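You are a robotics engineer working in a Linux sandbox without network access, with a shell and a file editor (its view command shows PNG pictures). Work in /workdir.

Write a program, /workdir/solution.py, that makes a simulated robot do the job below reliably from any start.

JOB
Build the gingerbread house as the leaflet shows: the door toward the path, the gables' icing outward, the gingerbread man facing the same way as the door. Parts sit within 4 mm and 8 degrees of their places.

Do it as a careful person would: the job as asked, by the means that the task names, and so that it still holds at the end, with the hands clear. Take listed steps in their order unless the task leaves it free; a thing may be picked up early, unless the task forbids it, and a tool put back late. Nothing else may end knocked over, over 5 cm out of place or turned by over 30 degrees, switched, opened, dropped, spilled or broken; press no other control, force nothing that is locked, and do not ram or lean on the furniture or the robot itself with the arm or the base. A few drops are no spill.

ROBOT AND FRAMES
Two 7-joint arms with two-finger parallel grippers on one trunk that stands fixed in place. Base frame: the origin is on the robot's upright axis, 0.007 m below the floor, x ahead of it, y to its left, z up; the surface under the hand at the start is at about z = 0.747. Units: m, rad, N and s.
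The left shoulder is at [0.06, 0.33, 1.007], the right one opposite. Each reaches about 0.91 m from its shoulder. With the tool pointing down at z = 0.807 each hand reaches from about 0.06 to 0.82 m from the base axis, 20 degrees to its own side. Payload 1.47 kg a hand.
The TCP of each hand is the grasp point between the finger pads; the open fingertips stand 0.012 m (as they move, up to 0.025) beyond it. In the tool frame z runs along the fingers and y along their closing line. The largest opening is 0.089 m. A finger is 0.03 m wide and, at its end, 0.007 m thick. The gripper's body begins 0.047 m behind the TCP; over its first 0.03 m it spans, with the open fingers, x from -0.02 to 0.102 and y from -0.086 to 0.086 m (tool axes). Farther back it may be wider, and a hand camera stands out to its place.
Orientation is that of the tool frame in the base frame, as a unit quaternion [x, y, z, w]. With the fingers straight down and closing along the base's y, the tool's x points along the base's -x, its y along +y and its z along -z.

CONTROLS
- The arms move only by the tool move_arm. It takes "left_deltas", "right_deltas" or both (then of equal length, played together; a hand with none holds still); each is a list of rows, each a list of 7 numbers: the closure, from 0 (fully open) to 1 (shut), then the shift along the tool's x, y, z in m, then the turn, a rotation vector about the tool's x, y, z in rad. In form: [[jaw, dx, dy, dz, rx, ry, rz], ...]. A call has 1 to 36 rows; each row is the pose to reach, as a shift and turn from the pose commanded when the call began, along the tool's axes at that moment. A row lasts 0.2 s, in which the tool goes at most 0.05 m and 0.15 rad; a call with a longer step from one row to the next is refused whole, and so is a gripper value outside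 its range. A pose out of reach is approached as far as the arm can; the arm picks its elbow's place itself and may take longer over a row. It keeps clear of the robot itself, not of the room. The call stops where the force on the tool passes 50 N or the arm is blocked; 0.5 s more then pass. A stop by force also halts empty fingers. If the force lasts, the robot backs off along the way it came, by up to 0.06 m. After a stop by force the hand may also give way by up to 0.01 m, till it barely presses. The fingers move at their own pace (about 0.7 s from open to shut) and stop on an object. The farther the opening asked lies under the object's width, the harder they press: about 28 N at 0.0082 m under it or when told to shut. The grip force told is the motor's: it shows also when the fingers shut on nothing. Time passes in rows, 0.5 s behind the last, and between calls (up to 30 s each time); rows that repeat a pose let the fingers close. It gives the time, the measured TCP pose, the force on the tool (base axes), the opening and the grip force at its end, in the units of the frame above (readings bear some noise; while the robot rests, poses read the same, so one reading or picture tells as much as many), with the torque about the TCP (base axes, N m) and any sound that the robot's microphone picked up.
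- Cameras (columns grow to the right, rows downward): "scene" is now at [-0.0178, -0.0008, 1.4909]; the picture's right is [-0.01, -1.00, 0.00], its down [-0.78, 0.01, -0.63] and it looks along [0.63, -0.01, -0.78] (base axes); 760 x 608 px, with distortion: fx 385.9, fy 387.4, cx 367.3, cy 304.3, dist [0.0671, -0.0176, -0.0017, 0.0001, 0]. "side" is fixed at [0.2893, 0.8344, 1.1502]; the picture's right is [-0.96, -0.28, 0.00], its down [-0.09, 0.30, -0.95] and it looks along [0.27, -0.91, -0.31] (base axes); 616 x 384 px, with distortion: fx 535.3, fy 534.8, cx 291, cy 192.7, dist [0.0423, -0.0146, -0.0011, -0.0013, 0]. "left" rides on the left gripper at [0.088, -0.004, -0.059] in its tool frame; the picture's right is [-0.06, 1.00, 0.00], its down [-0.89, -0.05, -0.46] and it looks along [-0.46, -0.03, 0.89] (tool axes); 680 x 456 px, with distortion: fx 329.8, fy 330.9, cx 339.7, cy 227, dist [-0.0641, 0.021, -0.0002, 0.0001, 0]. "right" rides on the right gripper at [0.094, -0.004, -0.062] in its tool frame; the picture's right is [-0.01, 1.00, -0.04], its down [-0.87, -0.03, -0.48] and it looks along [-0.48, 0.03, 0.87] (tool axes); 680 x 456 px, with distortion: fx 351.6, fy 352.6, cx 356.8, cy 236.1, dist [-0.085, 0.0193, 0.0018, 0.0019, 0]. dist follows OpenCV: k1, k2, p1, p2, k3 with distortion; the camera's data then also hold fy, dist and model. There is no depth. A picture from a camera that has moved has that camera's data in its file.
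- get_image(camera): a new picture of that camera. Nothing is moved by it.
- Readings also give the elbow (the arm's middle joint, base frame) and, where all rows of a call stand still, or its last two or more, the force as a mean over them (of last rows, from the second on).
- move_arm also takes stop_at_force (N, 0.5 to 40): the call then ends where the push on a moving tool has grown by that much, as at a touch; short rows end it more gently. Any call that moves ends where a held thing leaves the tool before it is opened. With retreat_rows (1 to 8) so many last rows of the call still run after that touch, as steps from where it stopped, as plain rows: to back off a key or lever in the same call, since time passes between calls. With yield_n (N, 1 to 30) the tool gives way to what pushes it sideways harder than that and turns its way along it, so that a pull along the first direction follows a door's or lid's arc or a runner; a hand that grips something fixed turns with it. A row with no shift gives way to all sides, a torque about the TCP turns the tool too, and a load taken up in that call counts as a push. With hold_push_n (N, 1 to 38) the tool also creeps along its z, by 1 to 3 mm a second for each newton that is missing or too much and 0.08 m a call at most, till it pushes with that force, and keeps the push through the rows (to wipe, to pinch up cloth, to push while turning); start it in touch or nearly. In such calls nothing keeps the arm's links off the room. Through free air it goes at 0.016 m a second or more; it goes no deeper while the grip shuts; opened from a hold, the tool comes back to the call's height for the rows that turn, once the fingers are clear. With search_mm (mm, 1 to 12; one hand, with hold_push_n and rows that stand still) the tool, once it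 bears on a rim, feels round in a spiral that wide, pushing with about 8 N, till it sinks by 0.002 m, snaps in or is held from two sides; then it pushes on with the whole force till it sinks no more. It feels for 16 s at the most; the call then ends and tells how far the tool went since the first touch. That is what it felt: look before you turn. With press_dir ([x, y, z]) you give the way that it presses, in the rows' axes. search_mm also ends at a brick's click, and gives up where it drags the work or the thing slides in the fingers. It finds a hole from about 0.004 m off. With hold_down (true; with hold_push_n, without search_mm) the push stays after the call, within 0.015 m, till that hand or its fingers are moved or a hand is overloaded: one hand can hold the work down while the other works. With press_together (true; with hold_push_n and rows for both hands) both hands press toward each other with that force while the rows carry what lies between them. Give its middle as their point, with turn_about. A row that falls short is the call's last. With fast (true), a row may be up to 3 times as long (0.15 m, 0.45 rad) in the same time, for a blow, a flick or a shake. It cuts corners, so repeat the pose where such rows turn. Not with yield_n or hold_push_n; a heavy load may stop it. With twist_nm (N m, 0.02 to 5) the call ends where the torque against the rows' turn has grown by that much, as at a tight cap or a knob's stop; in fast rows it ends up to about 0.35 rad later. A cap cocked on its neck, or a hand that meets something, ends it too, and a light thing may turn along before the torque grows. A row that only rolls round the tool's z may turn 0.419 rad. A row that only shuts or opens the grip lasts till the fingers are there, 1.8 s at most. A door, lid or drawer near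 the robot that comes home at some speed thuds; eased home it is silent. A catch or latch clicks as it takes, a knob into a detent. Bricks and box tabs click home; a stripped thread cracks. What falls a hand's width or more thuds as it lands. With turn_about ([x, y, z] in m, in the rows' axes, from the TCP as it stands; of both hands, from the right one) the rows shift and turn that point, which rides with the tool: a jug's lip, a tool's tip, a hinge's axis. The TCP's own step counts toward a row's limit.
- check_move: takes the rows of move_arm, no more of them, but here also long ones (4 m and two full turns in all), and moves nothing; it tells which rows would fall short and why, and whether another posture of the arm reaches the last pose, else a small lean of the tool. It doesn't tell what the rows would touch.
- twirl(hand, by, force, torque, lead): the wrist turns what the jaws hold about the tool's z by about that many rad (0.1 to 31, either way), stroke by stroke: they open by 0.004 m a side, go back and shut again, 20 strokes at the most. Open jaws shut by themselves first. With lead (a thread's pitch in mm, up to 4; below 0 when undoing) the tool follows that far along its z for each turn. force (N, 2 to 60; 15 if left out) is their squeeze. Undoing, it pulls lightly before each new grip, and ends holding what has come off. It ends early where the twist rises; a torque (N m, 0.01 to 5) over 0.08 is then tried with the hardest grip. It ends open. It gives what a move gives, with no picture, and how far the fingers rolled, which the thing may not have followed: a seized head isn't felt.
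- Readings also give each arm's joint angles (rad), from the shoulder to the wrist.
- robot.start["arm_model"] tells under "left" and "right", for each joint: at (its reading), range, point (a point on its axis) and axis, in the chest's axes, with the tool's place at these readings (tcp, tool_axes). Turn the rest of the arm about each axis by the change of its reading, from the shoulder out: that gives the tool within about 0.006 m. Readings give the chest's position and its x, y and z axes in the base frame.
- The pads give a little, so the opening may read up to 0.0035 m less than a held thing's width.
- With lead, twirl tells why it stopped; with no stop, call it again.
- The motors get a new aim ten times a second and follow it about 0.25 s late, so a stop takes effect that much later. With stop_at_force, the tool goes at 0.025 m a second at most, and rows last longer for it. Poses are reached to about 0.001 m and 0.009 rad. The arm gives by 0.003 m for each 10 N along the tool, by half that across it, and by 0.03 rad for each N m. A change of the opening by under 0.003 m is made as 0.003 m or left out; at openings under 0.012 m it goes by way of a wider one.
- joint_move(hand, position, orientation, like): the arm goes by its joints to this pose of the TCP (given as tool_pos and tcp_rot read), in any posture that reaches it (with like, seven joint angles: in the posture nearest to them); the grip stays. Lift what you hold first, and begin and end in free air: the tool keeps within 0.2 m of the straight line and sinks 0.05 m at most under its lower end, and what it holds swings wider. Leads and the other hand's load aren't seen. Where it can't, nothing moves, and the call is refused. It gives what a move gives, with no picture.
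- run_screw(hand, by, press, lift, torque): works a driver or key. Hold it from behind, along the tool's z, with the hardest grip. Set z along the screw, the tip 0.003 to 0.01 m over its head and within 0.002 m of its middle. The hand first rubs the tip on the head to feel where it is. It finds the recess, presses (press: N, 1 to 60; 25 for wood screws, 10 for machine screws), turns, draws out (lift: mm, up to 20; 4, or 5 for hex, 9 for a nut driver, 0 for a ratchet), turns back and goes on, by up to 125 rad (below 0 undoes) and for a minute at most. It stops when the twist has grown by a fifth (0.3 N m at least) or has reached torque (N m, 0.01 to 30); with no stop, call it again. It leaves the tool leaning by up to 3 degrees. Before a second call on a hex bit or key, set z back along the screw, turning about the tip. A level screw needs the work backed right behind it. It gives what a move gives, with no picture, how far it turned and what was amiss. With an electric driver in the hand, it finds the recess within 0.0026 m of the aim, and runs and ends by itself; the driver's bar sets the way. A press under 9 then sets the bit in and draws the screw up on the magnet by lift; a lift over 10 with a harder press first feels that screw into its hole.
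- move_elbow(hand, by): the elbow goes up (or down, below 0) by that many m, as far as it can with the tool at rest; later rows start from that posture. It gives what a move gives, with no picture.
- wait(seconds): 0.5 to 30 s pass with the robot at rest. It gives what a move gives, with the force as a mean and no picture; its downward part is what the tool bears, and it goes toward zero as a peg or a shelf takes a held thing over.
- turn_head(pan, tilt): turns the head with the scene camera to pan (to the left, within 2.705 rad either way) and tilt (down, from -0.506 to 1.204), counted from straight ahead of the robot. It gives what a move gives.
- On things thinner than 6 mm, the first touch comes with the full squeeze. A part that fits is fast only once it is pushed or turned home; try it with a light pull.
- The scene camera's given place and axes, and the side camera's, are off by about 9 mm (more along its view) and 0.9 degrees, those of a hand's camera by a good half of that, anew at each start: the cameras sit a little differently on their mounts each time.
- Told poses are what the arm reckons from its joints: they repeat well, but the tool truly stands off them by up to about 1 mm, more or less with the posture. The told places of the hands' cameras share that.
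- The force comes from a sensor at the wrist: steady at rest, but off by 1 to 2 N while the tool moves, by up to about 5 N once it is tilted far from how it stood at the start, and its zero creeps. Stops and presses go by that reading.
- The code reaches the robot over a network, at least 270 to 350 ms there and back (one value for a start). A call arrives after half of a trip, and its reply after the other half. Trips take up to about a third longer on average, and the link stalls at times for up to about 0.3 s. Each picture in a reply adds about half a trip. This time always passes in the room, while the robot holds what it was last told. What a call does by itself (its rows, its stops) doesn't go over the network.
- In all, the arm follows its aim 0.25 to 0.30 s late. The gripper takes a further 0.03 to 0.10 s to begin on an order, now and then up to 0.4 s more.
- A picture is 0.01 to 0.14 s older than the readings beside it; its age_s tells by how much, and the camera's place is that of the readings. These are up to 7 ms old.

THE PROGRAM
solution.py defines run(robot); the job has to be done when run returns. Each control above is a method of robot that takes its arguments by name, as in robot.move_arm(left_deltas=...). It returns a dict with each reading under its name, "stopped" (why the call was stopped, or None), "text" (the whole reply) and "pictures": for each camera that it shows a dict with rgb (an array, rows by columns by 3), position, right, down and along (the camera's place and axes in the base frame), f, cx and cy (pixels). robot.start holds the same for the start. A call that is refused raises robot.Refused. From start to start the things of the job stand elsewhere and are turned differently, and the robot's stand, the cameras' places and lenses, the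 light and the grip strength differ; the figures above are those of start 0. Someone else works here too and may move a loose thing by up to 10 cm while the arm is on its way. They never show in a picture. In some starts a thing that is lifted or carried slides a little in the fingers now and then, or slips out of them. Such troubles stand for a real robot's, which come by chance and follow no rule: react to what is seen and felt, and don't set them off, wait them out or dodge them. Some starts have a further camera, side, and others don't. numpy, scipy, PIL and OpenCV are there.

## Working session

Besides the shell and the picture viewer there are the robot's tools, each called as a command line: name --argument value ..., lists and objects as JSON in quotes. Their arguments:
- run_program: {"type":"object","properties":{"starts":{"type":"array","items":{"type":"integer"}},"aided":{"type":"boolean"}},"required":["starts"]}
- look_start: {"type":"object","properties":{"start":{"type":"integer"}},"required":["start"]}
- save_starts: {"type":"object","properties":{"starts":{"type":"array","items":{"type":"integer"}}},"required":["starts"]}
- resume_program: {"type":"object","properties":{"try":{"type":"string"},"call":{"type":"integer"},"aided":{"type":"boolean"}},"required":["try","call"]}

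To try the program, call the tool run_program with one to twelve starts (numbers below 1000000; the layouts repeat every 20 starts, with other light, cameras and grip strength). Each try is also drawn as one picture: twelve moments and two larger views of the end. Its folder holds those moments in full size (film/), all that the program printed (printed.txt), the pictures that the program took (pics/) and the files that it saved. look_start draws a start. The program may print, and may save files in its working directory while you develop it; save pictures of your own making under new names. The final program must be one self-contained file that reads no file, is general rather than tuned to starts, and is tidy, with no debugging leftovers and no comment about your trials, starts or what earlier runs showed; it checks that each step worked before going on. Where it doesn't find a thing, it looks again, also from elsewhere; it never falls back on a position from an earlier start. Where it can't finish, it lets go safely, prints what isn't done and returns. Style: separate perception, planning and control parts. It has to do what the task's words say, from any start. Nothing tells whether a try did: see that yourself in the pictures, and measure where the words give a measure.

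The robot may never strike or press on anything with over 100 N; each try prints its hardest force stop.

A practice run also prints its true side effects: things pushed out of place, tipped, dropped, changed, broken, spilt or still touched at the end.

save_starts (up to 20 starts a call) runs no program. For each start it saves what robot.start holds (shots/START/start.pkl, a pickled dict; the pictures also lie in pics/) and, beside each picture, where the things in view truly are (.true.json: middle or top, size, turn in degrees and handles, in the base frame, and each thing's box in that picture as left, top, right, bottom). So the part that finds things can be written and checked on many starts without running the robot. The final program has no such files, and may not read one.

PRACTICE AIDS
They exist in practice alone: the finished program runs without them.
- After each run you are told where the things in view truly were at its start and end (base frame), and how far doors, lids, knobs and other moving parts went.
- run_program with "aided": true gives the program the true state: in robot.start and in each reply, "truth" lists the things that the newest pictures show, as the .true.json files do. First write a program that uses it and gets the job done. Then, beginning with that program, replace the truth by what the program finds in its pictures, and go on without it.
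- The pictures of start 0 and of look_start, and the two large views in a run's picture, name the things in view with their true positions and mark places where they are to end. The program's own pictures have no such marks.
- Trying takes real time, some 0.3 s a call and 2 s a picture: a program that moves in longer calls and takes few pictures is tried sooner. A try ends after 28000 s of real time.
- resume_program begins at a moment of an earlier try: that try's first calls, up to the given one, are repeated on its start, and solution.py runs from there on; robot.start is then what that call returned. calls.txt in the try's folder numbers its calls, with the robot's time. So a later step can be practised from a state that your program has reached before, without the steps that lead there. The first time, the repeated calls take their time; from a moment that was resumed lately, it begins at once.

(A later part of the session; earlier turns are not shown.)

View /tmp/a.png

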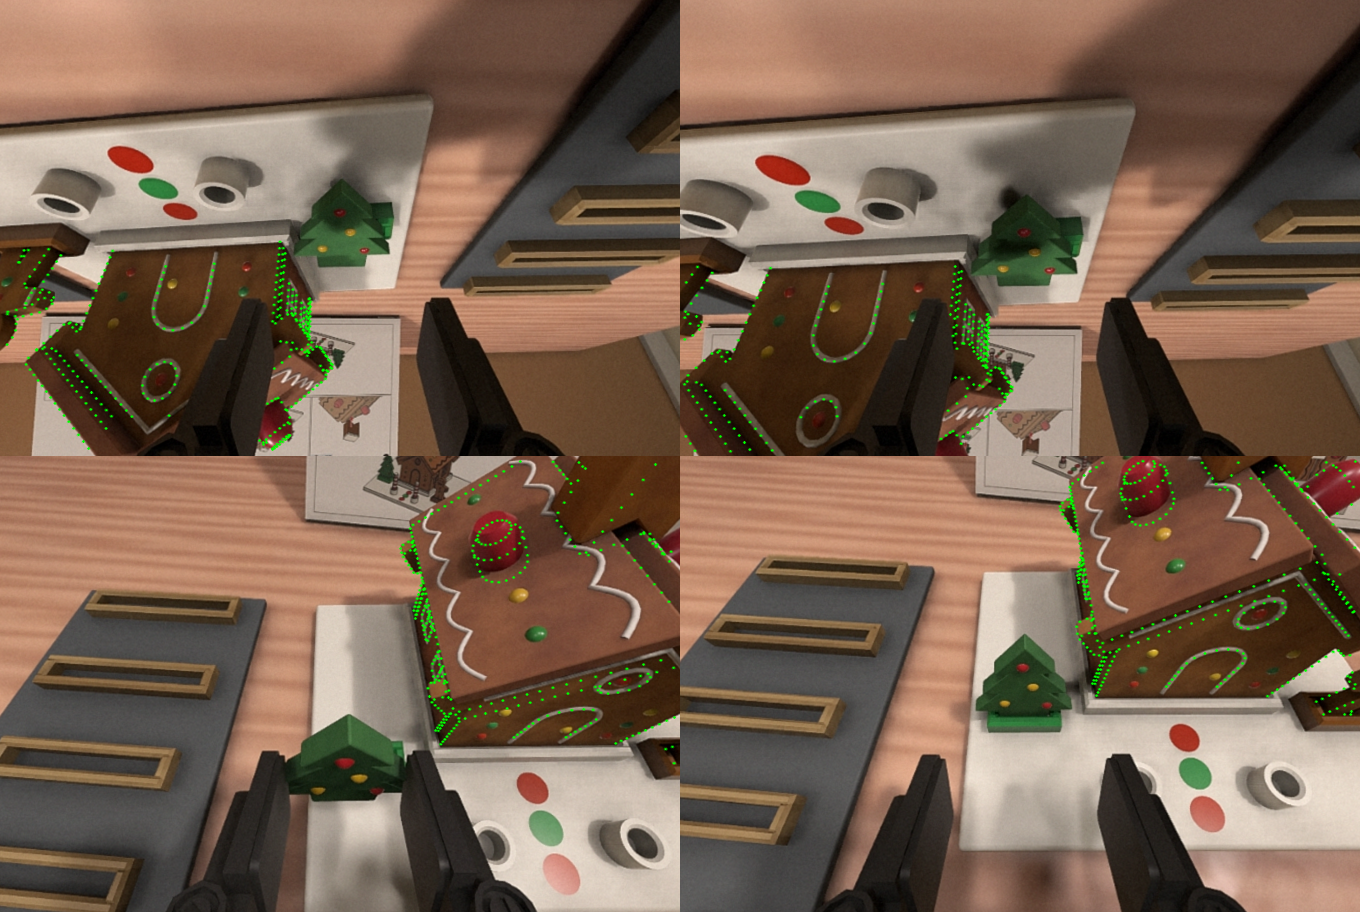

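```bash
cd /workdir && wc -l src/*.py && cat src/00_geometry.py src/10_models.py src/15_scene.py
```

```text
   115 src/00_geometry.py
   374 src/10_models.py
    85 src/15_scene.py
   653 src/20_perception.py
   195 src/30_paths.py
   297 src/35_grips.py
   184 src/40_control.py
   161 src/50_survey.py
   226 src/60_job.py
  2290 total
"""Builds the gingerbread house as its leaflet shows.

Models describe the things and the gripper. Perception fits those models to the edges in the
pictures. Planning picks viewpoints, grips and paths. Control moves the arms. The job ties them
together and checks each step. Poses are 4 x 4 matrices; lengths are in m, named angles in degrees.
"""
import heapq
import itertools
from contextlib import suppress
from copy import copy
from dataclasses import dataclass, field, replace
from functools import cache, cached_property

import cv2
import numpy as np
from scipy.spatial.transform import Rotation

# ======================================================================================
# Geometry
# ======================================================================================

IDENTITY = np.eye(4)
UP = np.array([0.0, 0.0, 1.0])


def pose(rotation=np.eye(3), position=(0, 0, 0)):
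    matrix = np.eye(4)
    matrix[:3, :3], matrix[:3, 3] = rotation, position
    return matrix


def shift(x=0.0, y=0.0, z=0.0):
    return pose(position=(x, y, z))


def turn(axis, degrees):
    return pose(Rotation.from_euler(axis, degrees, degrees=True).as_matrix())


def screw(step):
    """The pose given by a shift and a rotation vector."""
    return pose(Rotation.from_rotvec(step[3:]).as_matrix(), step[:3])


def about(point, motion):
    """The motion with its turn centred on the point."""
    return pose(position=point) @ motion @ pose(position=-np.asarray(point))


def inverse(matrix):
    return np.linalg.inv(matrix)


def carried(matrix, points):
    return np.asarray(points) @ matrix[:3, :3].T + matrix[:3, 3]


def length(vectors):
    return np.linalg.norm(vectors, axis=-1)


def unit(vectors):
    return vectors / np.maximum(length(vectors), 1e-12)[..., None]


def dot(a, b):
    return (a * b).sum(-1)


def angle_between(a, b):
    """The angle, in degrees, of the turn from one pose to another."""
    return np.degrees(np.arccos(np.clip(((a[:3, :3] * b[:3, :3]).sum() - 1) / 2, -1, 1)))


def heading(degrees):
    return np.array([np.cos(np.radians(degrees)), np.sin(np.radians(degrees)), 0.0])


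def bearing(vector):
    return np.degrees(np.arctan2(vector[1], vector[0]))


def rectangle(half_x, half_y, x=0.0, y=0.0):
    return np.array([(-1, -1), (1, -1), (1, 1), (-1, 1)]) * (half_x, half_y) + (x, y)


def arc(radius, x=0.0, y=0.0, first=0.0, last=342.0, count=20):
    angles = np.radians(np.linspace(first, last, count))
    return radius * np.c_[np.cos(angles), np.sin(angles)] + (x, y)


def mirrored(right_half):
    """A counterclockwise outline from its right half, listed from the bottom up."""
    right = [tuple(corner) for corner in right_half]
    return np.array(right + [(-x, y) for x, y in right[::-1] if x > 1e-6])


def beads(start, end, spacing):
    """Evenly spaced points along a line."""
    count = max(1, int(round(length(end - start) / spacing)))
    return start + (np.arange(count)[:, None] + 0.5) / count * (end - start)


def trapezoids(outline):
    """Cuts a polygon into trapezoids with level tops and bottoms."""
    levels = np.unique(outline[:, 1].round(5))
    sides = list(zip(outline, np.roll(outline, -1, 0)))
    for low, high in zip(levels, levels[1:]):
        middle = (low + high) / 2
        cuts = [[a[0] + (b[0] - a[0]) * (y - a[1]) / (b[1] - a[1]) for y in (low, high)]
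                for a, b in sides if (a[1] - middle) * (b[1] - middle) < 0]
        cuts.sort(key=sum)
        for left, right in zip(cuts[::2], cuts[1::2]):
            yield np.array([(left[0], low), (right[0], low), (right[1], high), (left[1], high)])


# ======================================================================================
# Models
# ======================================================================================

SPACING = 0.004
THICKNESS = 0.008
UPRIGHT = turn("x", 90)  # lays a plate's drawing into its x-z plane, the iced face toward -y
FLAT = [(0, 1, 0), (0, -1, 0)]
SIDEWAYS, ENDWAYS = turn("z", 90), turn("x", 90) @ turn("y", 90)  # frames for closing along a part's x and its z
PITCH = 35.0
RIDGE_Y, RIDGE_Z = 0.030, 0.105
SLAB, BOARD = 0.010, 0.009
FULL_OPENING = 0.089


@dataclass
class Pinch:
    """A way to hold a part: the pads close along the frame's y and cover one of the areas of the outline (x, z)."""
    frame: np.ndarray
    width: float
    outline: np.ndarray
    areas: tuple
    offsets: tuple
    angles: range = range(0, 360, 15)
    play: float = 0.006
    penalty: float = 0.0


class Shape:
    """A rigid thing with its origin under its middle."""

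    def __init__(self, name, clarity=0.55):
        self.name = name
        self.clarity = clarity  # the share of its edges that pictures can be expected to show
        self.edges = np.zeros((0, 4, 3))  # point, direction, and the normals of the two faces
        self.solids = np.zeros((0, 6, 4))  # convex pieces, as planes
        self.skin = np.zeros((0, 3))
        self.icing = np.zeros((0, 4, 3))  # the last of the edges, which are white lines
        self.form = self  # the shape without its icing
        self.paint = {}  # colour -> points and normals
        self.same = [IDENTITY]  # turns that change nothing
        self.alike = [IDENTITY]  # turns that change only the decoration
        self.mimics = []  # turns that nearly keep the outline
        self.stands = [(0, 0, -1)]  # sides it can be set down on
        self.lies = []  # other sides it can rest on
        self.pinches = []

    def line(self, start, end, normal, other):
        points = beads(start, end, SPACING)
        rest = np.broadcast_to([unit(end - start), normal, other], (len(points), 3, 3))
        self.edges = np.concatenate([self.edges, np.concatenate([points[:, None], rest], 1)])

    def loop(self, outline, level, frame=IDENTITY, facing=1, walls=1):
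        """The edges round a level face; walls is 1 round a block, -1 round a hole, 0 round a print."""
        corners = carried(frame, np.c_[outline, np.full(len(outline), level)])
        axis = frame[:3, 2]
        for start, end in zip(corners, np.roll(corners, -1, 0)):
            wall = walls * np.cross(unit(end - start), axis) if walls else facing * axis
            self.line(start, end, facing * axis, wall)

    def prism(self, outline, low, high, frame=IDENTITY, colour=None, edges=True):
        lower, upper = (carried(frame, np.c_[outline, np.full(len(outline), h)]) for h in (low, high))
        axis = frame[:3, 2]
        sides = np.cross(unit(np.roll(lower, -1, 0) - lower), axis)
        if edges:
            self.loop(outline, low, frame, -1)
            self.loop(outline, high, frame)
            for k in range(len(outline)):
                self.line(lower[k], upper[k], sides[k - 1], sides[k])
        for piece in trapezoids(outline):
            corners = carried(frame, np.c_[piece, np.full(4, low)])
            normals = np.cross(unit(np.roll(corners, -1, 0) - corners), axis)
            normals[0], normals[2] = -frame[:3, 1], frame[:3, 1]
            planes = np.r_[np.c_[normals, dot(normals, corners)],
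                           [[*-axis, -axis @ lower[0]], [*axis, axis @ upper[0]]]]
            self.solids = np.concatenate([self.solids, planes[None]])
        inside = filling(outline)
        faces = [(carried(frame, np.c_[inside, np.full(len(inside), h)]), s * axis)
                 for h, s in ((low, -1), (high, 1))]
        rim = [lower, upper]
        for k in range(len(outline)):
            foot = beads(lower[k], lower[(k + 1) % len(outline)], SPACING)
            wall = foot[:, None] + beads(low * axis, high * axis, SPACING) - low * axis
            faces.append((wall.reshape(-1, 3), sides[k]))
            rim += [foot, foot + (high - low) * axis]
        self.skin = np.concatenate([self.skin, *rim, *(points for points, _ in faces)])
        for points, normal in faces if colour else ():
            self.coat(colour, points, normal)

    def coat(self, colour, points, normal):
        patch = np.stack([points, np.broadcast_to(normal, points.shape)], 1)
        self.paint[colour] = np.concatenate([self.paint.get(colour, np.zeros((0, 2, 3))), patch])

    def pipe(self, drawing, frame=UPRIGHT):
        """A line of white icing on a plate."""
        corners = carried(frame, np.c_[drawing, np.full(len(drawing), THICKNESS / 2 + 0.0005)])
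        for start, end in zip(corners, corners[1:]):
            self.line(start, end, frame[:3, 2], frame[:3, 2])
        self.icing = self.edges[len(self.form.edges):]

    def iced(self, name):
        """A part of this form, to pipe icing on."""
        shape = copy(self)
        shape.name = name
        return shape

    @cached_property
    def middle(self):
        return (self.skin.min(0) + self.skin.max(0)) / 2

    @cached_property
    def corners(self):
        return np.array(list(itertools.product(*zip(self.skin.min(0), self.skin.max(0)))))

    @cached_property
    def twins(self):
        """All turns that keep the form."""
        return [a @ b for a in self.same for b in self.alike]

    @cached_property
    def radius(self):
        return length(self.skin - self.middle).max()


def filling(outline, spacing=SPACING):
    """Points spread over the inside of a polygon."""
    low, high = outline.min(0), outline.max(0)
    axes = [beads(low[k:k + 1], high[k:k + 1], spacing)[:, 0] for k in (0, 1)]
    contour = (outline * 1000).astype(np.float32)
    return np.array([p for p in itertools.product(*axes)
                     if cv2.pointPolygonTest(contour, (p[0] * 1000, p[1] * 1000), True) > 0.2])


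def plate(name, outline, clarity, colour="baked"):
    shape = Shape(name, clarity)
    shape.prism(outline, -THICKNESS / 2, THICKNESS / 2, UPRIGHT, colour)
    shape.stands += FLAT
    shape.pinches.append(Pinch(IDENTITY, THICKNESS, outline, (7.5e-4, 5.2e-4, 3.3e-4),
                               (0, -0.008, 0.008, -0.018, 0.018)))
    return shape


def edge_pinch(frame, width, low, high, offsets=(0, -0.007, 0.007, -0.011, 0.011, -0.015, 0.015), **options):
    """Holding a plate by two of its edges, which run from low to high along the frame's z."""
    outline = rectangle(THICKNESS / 2, (high - low) / 2, 0, (high + low) / 2)
    return Pinch(frame, width, outline, (0.006 * min(high - low, 0.03), 3.3e-5), offsets, penalty=1.0, **options)


def gables():
    shape = plate("gable", mirrored([(0.050, 0), (0.050, 0.0563), (0.0589, 0.0503), (0.0696, 0.0648),
                                     (0.0638, 0.0688), (0.0595, 0.0633), (0, RIDGE_Z)]), 0.55)
    shape.alike = [IDENTITY, turn("z", 180)]
    shape.stands += [(-0.957, 0, -0.289), (0.957, 0, -0.289)]
    for flip in shape.alike:  # too wide for the jaws, but for the wedge of foot and slope
        frame = flip @ shift(x=0.15) @ turn("y", PITCH / 2) @ ENDWAYS
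        shape.pinches.append(edge_pinch(frame, 0.08, -0.126, -0.096, (0,), angles=range(90, 360, 180), play=0.0045))
    door, window = shape.iced("door gable"), shape.iced("window gable")
    for gable in (door, window):
        gable.pipe([(-0.047, 0.0656), (0, 0.0985), (0.047, 0.0656)])
    door.pipe(arc(0.008, 0, 0.079, 0, 360, 15))
    door.pipe([(0.014, 0.02), *arc(0.014, 0, 0.043, 0, 180, 10), (-0.014, 0.02)])
    window.pipe(arc(0.0188, 0, 0.057, 0, 360, 31))
    window.pipe([(-0.017, 0.057), (0.017, 0.057)])
    window.pipe([(0, 0.040), (0, 0.074)])
    return door, window


def side_wall():
    shape = plate("side wall", rectangle(0.044, 0.034, 0, 0.034), 0.62)
    shape.same = [IDENTITY, turn("z", 180)]
    shape.alike = [IDENTITY, about((0, 0, 0.034), turn("x", 180))]
    shape.stands += [(1, 0, 0), (-1, 0, 0)]
    shape.lies = [(0, 0, 1)]
    shape.pinches.append(edge_pinch(shift(z=0.034) @ ENDWAYS, 0.068, -0.044, 0.044))
    shape = shape.iced(shape.name)
    for side, x, bar in itertools.product(shape.same, (-0.02, 0.02), (-1, 0, 1)):
        shape.pipe([(x + bar * 0.0112, 0.026), (x + bar * 0.0112, 0.050)], side @ UPRIGHT)
        shape.pipe([(x - 0.01, 0.038 + bar * 0.0128), (x + 0.01, 0.038 + bar * 0.0128)], side @ UPRIGHT)
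    return shape


def man():
    half = [(0, 0.022), (0.003, 0), (0.013, 0), (0.014, 0.004), (0.0138, 0.011), (0.0105, 0.035), (0.0203, 0.036),
            (0.024, 0.0405), (0.0203, 0.0455), (0.008, 0.048), *arc(0.0105, 0, 0.0575, -45, 90, 8)]
    shape = plate("gingerbread man", mirrored(half), 0.48)
    shape.alike = [IDENTITY, turn("z", 180)]
    shape.pinches += [edge_pinch(SIDEWAYS, 0.048, 0.037, 0.045), edge_pinch(SIDEWAYS, 0.028, 0.002, 0.012),
                      edge_pinch(shift(z=0.034) @ ENDWAYS, 0.068, -0.004, 0.004)]
    shape = shape.iced(shape.name)
    shape.pipe(arc(0.0058, 0, 0.0573, 215, 325, 6))
    for side in (-1, 1):
        shape.pipe([(side * 0.018, z) for z in (0.037, 0.0397, 0.0423, 0.045)])
        shape.pipe([(side * 0.0035, 0.061), (side * 0.0045, 0.061)])
    return shape


def tree():
    shape = plate("tree", mirrored([(0.0125, 0), (0.014, 0.005), (0.014, 0.0177), (0.027, 0.0177), (0.0123, 0.037),
                                    (0.020, 0.037), (0.0073, 0.0545), (0.013, 0.0545), (0, 0.074)]), 0.38, "green")
    shape.same = [IDENTITY, turn("z", 180)]
    shape.pinches += [edge_pinch(SIDEWAYS, 0.040, 0.033, 0.041), edge_pinch(SIDEWAYS, 0.028, 0.002, 0.014),
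                      edge_pinch(shift(z=0.037) @ ENDWAYS, 0.074, -0.004, 0.004)]
    return shape


def roof_panel():
    shape, outline = Shape("roof panel"), rectangle(0.0352, 0.0617)
    shape.prism(outline, 0, THICKNESS, colour="baked")
    shape.prism(arc(0.0094), THICKNESS, 0.022, colour="red")
    shape.prism(arc(0.0062), 0.022, 0.027, colour="red", edges=False)
    shape.loop(arc(0.0062), 0.027)
    shape.same = [IDENTITY, turn("z", 180)]
    shape.stands += [(1, 0, 0), (-1, 0, 0), (0, 1, 0), (0, -1, 0)]
    shape.lies = [(0, 0, 1), (0.545, 0, 0.838), (0, 0.322, 0.947)]
    shape.mimics = [about((0, 0, THICKNESS / 2), turn("x", 180))]
    gumdrop = rectangle(0.003, 0.0075, 0, 0.0155)
    shape.pinches = [Pinch(turn("z", yaw), 0.019, gumdrop, (7.5e-5, 5.5e-5), (0, -0.006, 0.006, -0.012, 0.012),
                           range(120, 241, 15), penalty=0.2 * bool(yaw % 90)) for yaw in range(0, 180, 30)]
    core = shift(z=THICKNESS / 2)
    shape.pinches += [edge_pinch(core @ SIDEWAYS @ turn("y", 90), 0.071, -0.062, 0.062),
                      Pinch(core @ UPRIGHT, THICKNESS, outline, (5.2e-4,), (0, -0.018, 0.018), penalty=2.0)]
    return shape


def chimney():
    shape = Shape("chimney", 0.54)
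    shape.prism(mirrored([(0, 0.0104), (0.0158, 0), (0.0158, 0.0375)]), -0.013, 0.013, UPRIGHT, "baked")
    shape.edges = shape.edges[shape.edges[:, 0, 2] < 0.037]
    shape.prism(rectangle(0.0162, 0.0132), 0.0375, 0.0405, colour="pale")
    shape.same = [IDENTITY, turn("z", 180)]
    shape.stands += [(1, 0, 0), (-1, 0, 0), *FLAT]
    shape.lies = [(0, 0, 1)]
    shape.mimics = [about((0, 0, 0.023), turn(axis, angle) @ turn("z", yaw))
                    for axis in "xy" for angle in range(0, 360, 90) for yaw in (0, 90) if axis == "x" or angle % 180]
    shape.pinches = [Pinch(turn("z", yaw), width, rectangle(half, 0.0145, 0, 0.0265), (4.5e-4, 2.5e-4),
                           (0, -0.005, 0.005), play=0.008)
                     for yaw, width, half in ((0, 0.0265, 0.016), (90, 0.0325, 0.013))]
    return shape


def stick():
    shape = Shape("peppermint stick", 0.42)
    shape.prism(arc(0.006), 0, 0.055)
    bands = np.arange(0.0025, 0.055, 0.005)
    for level, colour in zip(bands, itertools.cycle(("pale", "red"))):
        shape.coat(colour, np.c_[arc(0.006), np.full(20, level)], np.c_[arc(1), np.zeros(20)])
    for level in np.r_[bands[1::2] - 0.002, bands[1::2] + 0.002]:
        ring = np.c_[arc(0.006, count=10, last=324), np.full(10, level)]
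        for start, end in zip(ring, np.roll(ring, -1, 0)):
            outward = np.cross(unit(end - start), UP)
            shape.line(start, end, outward, outward)
    flips = (IDENTITY, about((0, 0, 0.0275), turn("y", 180)))
    shape.same = [flip @ turn("z", yaw) for flip in flips for yaw in range(0, 360, 30)]
    shape.stands += [(1, 0, 0)]
    shape.pinches = [Pinch(IDENTITY, 0.012, rectangle(0.002, 0.0275, 0, 0.0275), (1.1e-4, 7e-5, 3e-5),
                           (0, -0.006, 0.006, -0.012, 0.012), range(90, 181, 15)),
                     edge_pinch(shift(z=0.0275) @ ENDWAYS, 0.055, -0.005, 0.005, play=0.008)]
    return shape


def house_base():
    shape = Shape("house base")
    shape.prism(rectangle(0.125, 0.100), -SLAB, 0, colour="white", edges=False)
    shape.loop(rectangle(0.1239, 0.099), -0.0004, walls=0)
    shape.prism(rectangle(0.057, 0.059, 0, RIDGE_Y), 0, 0.0106, edges=False)
    shape.loop(rectangle(0.0411, 0.0433, 0, RIDGE_Y), 0.0106)
    shape.loop(rectangle(0.0518, 0.0541, 0, RIDGE_Y), 0.012, walls=-1)
    for y, colour in ((-0.044, "red"), (-0.064, "green"), (-0.084, "red")):
        shape.loop(arc(0.0085, 0, y), 0, walls=0)
        shape.coat(colour, np.c_[arc(0.004, 0, y), np.zeros(20)], UP)
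    for side, colour in ((-1, "green"), (1, "baked")):
        shape.prism(rectangle(0.0208, 0.0106, side * 0.092, -0.030), 0, 0.010, colour=colour)
        shape.prism(arc(0.0104, side * 0.036, -0.072), 0, 0.0128)
        shape.loop(arc(0.0064, side * 0.036, -0.072), 0.0128, walls=-1)
    return shape


def rack_board():
    shape = Shape("rack board", 0.45)
    shape.prism(rectangle(0.075, 0.135), -BOARD, -0.0007, colour="grey")
    for half, x, y in ((0.0206, -0.042, -0.115), (0.0206, 0.042, -0.115), (0.051, 0, -0.062), (0.051, 0, -0.008),
                       (0.0575, 0, 0.050), (0.0575, 0, 0.115)):
        shape.prism(rectangle(half, 0.0104, x, y), 0, 0.0102)
    return shape


def roof_board():
    shape = Shape("roof board")
    shape.prism(rectangle(0.095, 0.145), -BOARD, -0.0007, colour="grey")
    for y in (0.0, 0.075):
        shape.prism(arc(0.0107, 0.062, y), 0, 0.0135)
        shape.loop(arc(0.0068, 0.062, y), 0.0135, walls=-1)
    return shape


def leaflet():
    shape = Shape("leaflet")
    shape.prism(rectangle(0.21, 0.1485, 0, 0.1485), -0.003, 0, shift(0, -0.097, 0.005) @ turn("x", 60), "white")
    return shape


def squeezed(shape, grip):
    """The shape as it looks between the pads: it gives a little along their closing line."""
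    look, axis = copy(shape), grip.tool[:3, 1]
    look.edges = shape.edges.copy()
    look.edges[:, 0] -= 0.0005 / grip.width * np.outer((shape.edges[:, 0] - grip.tool[:3, 3]) @ axis, axis)
    return look


def fingertip(opening):
    """How far the fingertips stand beyond the TCP: the fingers swing on links."""
    return np.sqrt(0.055 ** 2 - (opening / 2 - 0.009) ** 2) - 0.0302


@cache
def gripper_boxes(opening):
    """The gripper and wrist as boxes (low corner, high corner) in the tool frame; the fingers come first."""
    gap, tip = opening / 2, fingertip(opening)
    boxes = []
    for inner, outer, back, front in ((0, 0.007, 0.020, 0), (0, 0.013, 0.038, 0.020), (0.001, 0.025, 0.050, 0.038),
                                      (0.001, 0.036, 0.070, 0.050)):
        boxes += [((-0.015, gap + inner, tip - back), (0.015, gap + outer, tip - front)),
                  ((-0.015, -gap - outer, tip - back), (0.015, -gap - inner, tip - front))]
    wide = max(0.062, gap + 0.042)
    boxes += [((-0.022, -wide, -0.10), (0.022, wide, -0.047)), ((0, -0.028, -0.11), (0.110, 0.028, -0.047)),
              ((-0.045, -0.055, -0.29), (0.045, 0.055, -0.09))]
    return np.array(boxes)


@cache
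def gripper(opening, whole):
    """The gripper, or just the fingers, which its own camera sees."""
    shape = Shape("gripper")
    for low, high in gripper_boxes(opening)[:None if whole else -3]:
        shape.prism(rectangle(*(high - low)[:2] / 2, *(high + low)[:2] / 2), low[2], high[2], edges=False)
    return shape


def open_fingers():
    """The outline of the fully open fingertips, as the hand's own camera sees it."""
    shape, gap, tip = Shape("fingers"), FULL_OPENING / 2, fingertip(FULL_OPENING) - 0.0008
    lines = (((0.012, 0, 0), (-0.012, 0, 0)), ((-0.0144, 0, -0.004), (-0.0144, 0, -0.024)),
             ((0.016, 0.007, -0.002), (0.016, 0.007, -0.014)), ((0.016, 0.0015, -0.002), (0.016, 0.0075, -0.002)))
    for side, line in itertools.product((-1, 1), lines):
        shape.line(*(np.array(line) + (0, gap, tip)) * (1, side, 1), UP, UP)
    return shape


FINGERS = open_fingers()
BASE, RACK_BOARD, ROOF_BOARD, LEAFLET = house_base(), rack_board(), roof_board(), leaflet()
GABLES = DOOR_GABLE, WINDOW_GABLE = gables()
SIDE_WALL, ROOF_PANEL, CHIMNEY, MAN, TREE, STICK = side_wall(), roof_panel(), chimney(), man(), tree(), stick()


def roof_place(yaw):
    return shift(0, RIDGE_Y, RIDGE_Z) @ turn("z", yaw) @ turn("y", PITCH) @ shift(x=0.0363)


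# The leaflet's steps, with the places in the frame of the base, whose path runs toward -y.
STEPS = [
    (DOOR_GABLE, shift(0, RIDGE_Y - 0.049)),
    (WINDOW_GABLE, shift(0, RIDGE_Y + 0.049) @ turn("z", 180)),
    (SIDE_WALL, shift(0.047, RIDGE_Y) @ turn("z", 90)),
    (SIDE_WALL, shift(-0.047, RIDGE_Y) @ turn("z", 90)),
    (ROOF_PANEL, roof_place(180)),
    (ROOF_PANEL, roof_place(0)),
    (CHIMNEY, shift(0, RIDGE_Y, RIDGE_Z)),
    (MAN, shift(0.092, -0.030)),
    (TREE, shift(-0.092, -0.030)),
    (STICK, shift(-0.036, -0.072)),
    (STICK, shift(0.036, -0.072)),
]


@dataclass(eq=False)
class Thing:
    shape: Shape
    pose: np.ndarray
    score: float = 0.0
    false_alarms: int = 0  # how often a single close view failed to show it where it proved to be

    @property
    def middle(self):
        return carried(self.pose, self.shape.middle)

    @property
    def points(self):
        return carried(self.pose, self.shape.skin)

    def fills(self, shape, place):
        """Whether it is such a part and sits in that place, with a margin to the job's 4 mm and 8 degrees."""
        if self.shape is not shape or length(self.middle - carried(place, shape.middle)) > 0.0033:
            return False
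        if shape is STICK:
            return abs(dot(self.pose[:3, 2], place[:3, 2])) > np.cos(np.radians(6.5))
        return min(angle_between(self.pose, place @ same) for same in shape.same) < 6.5

    def holds(self, points, depth=0.0):
        """Which of the points lie inside it, at least so deep."""
        local = carried(inverse(self.pose), points)
        near = length(local - self.shape.middle) < self.shape.radius - min(depth, 0)
        heights = local[near] @ self.shape.solids[..., :3].transpose(1, 2, 0) - self.shape.solids[..., 3].T[:, None]
        near[near] = (heights < -depth).all(0).any(1)
        return near


@dataclass
class Scene:
    """What is known of the table."""
    table: float
    fixtures: list = field(default_factory=list)
    parts: list = field(default_factory=list)
    visitors: list = field(default_factory=list)  # a hand that waits over the table, and what it holds
    lost: list = field(default_factory=list)  # missing parts, as they were last seen
    unseen: float = 0.12  # how high things may stand that have not been found

    def fixture(self, shape):
        return next((thing for thing in self.fixtures if thing.shape is shape), None)

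    def house(self):
        """For each of the leaflet's steps, the part that is in its place, or None."""
        base = self.fixture(BASE)
        return [next((part for part in self.parts if base and part.fills(shape, base.pose @ place)), None)
                for shape, place in STEPS]

    def move(self, fixture, new_pose):
        """Notes where a fixture is now; the house goes with its base."""
        motion = new_pose @ inverse(fixture.pose)
        for thing in [fixture, *filter(None, self.house() if fixture.shape is BASE else ())]:
            thing.pose = motion @ thing.pose

    def missing(self):
        shapes = [shape for shape, _ in STEPS]
        for part in self.parts:
            shapes.remove(part.shape)
        return shapes

    def things(self, without=()):
        return [thing for thing in self.fixtures + self.parts + self.visitors if thing not in without]

    def points(self, without=()):
        return np.concatenate([np.zeros((0, 3))] + [thing.points for thing in self.things(without)])

    def inset(self, points):
        """How far the points lie within the spread of the fixtures, where there is sure to be table."""
        hull = cv2.convexHull(np.concatenate([thing.points[:, :2] for thing in self.fixtures]).astype(np.float32))
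        return np.array([cv2.pointPolygonTest(hull, (x, y), True) for x, y, _ in points])

    def ground(self, points):
        """The height of the table, board or base slab under the points."""
        height = np.full(np.shape(points)[:-1], self.table)
        for thing in self.fixtures:
            if thing.shape is not LEAFLET:
                local = carried(inverse(thing.pose), points)
                inside = (np.abs(local[..., :2]) < thing.shape.skin[:, :2].max(0)).all(-1)
                height = np.where(inside, np.maximum(height, thing.pose[2, 3]), height)
        return height
```

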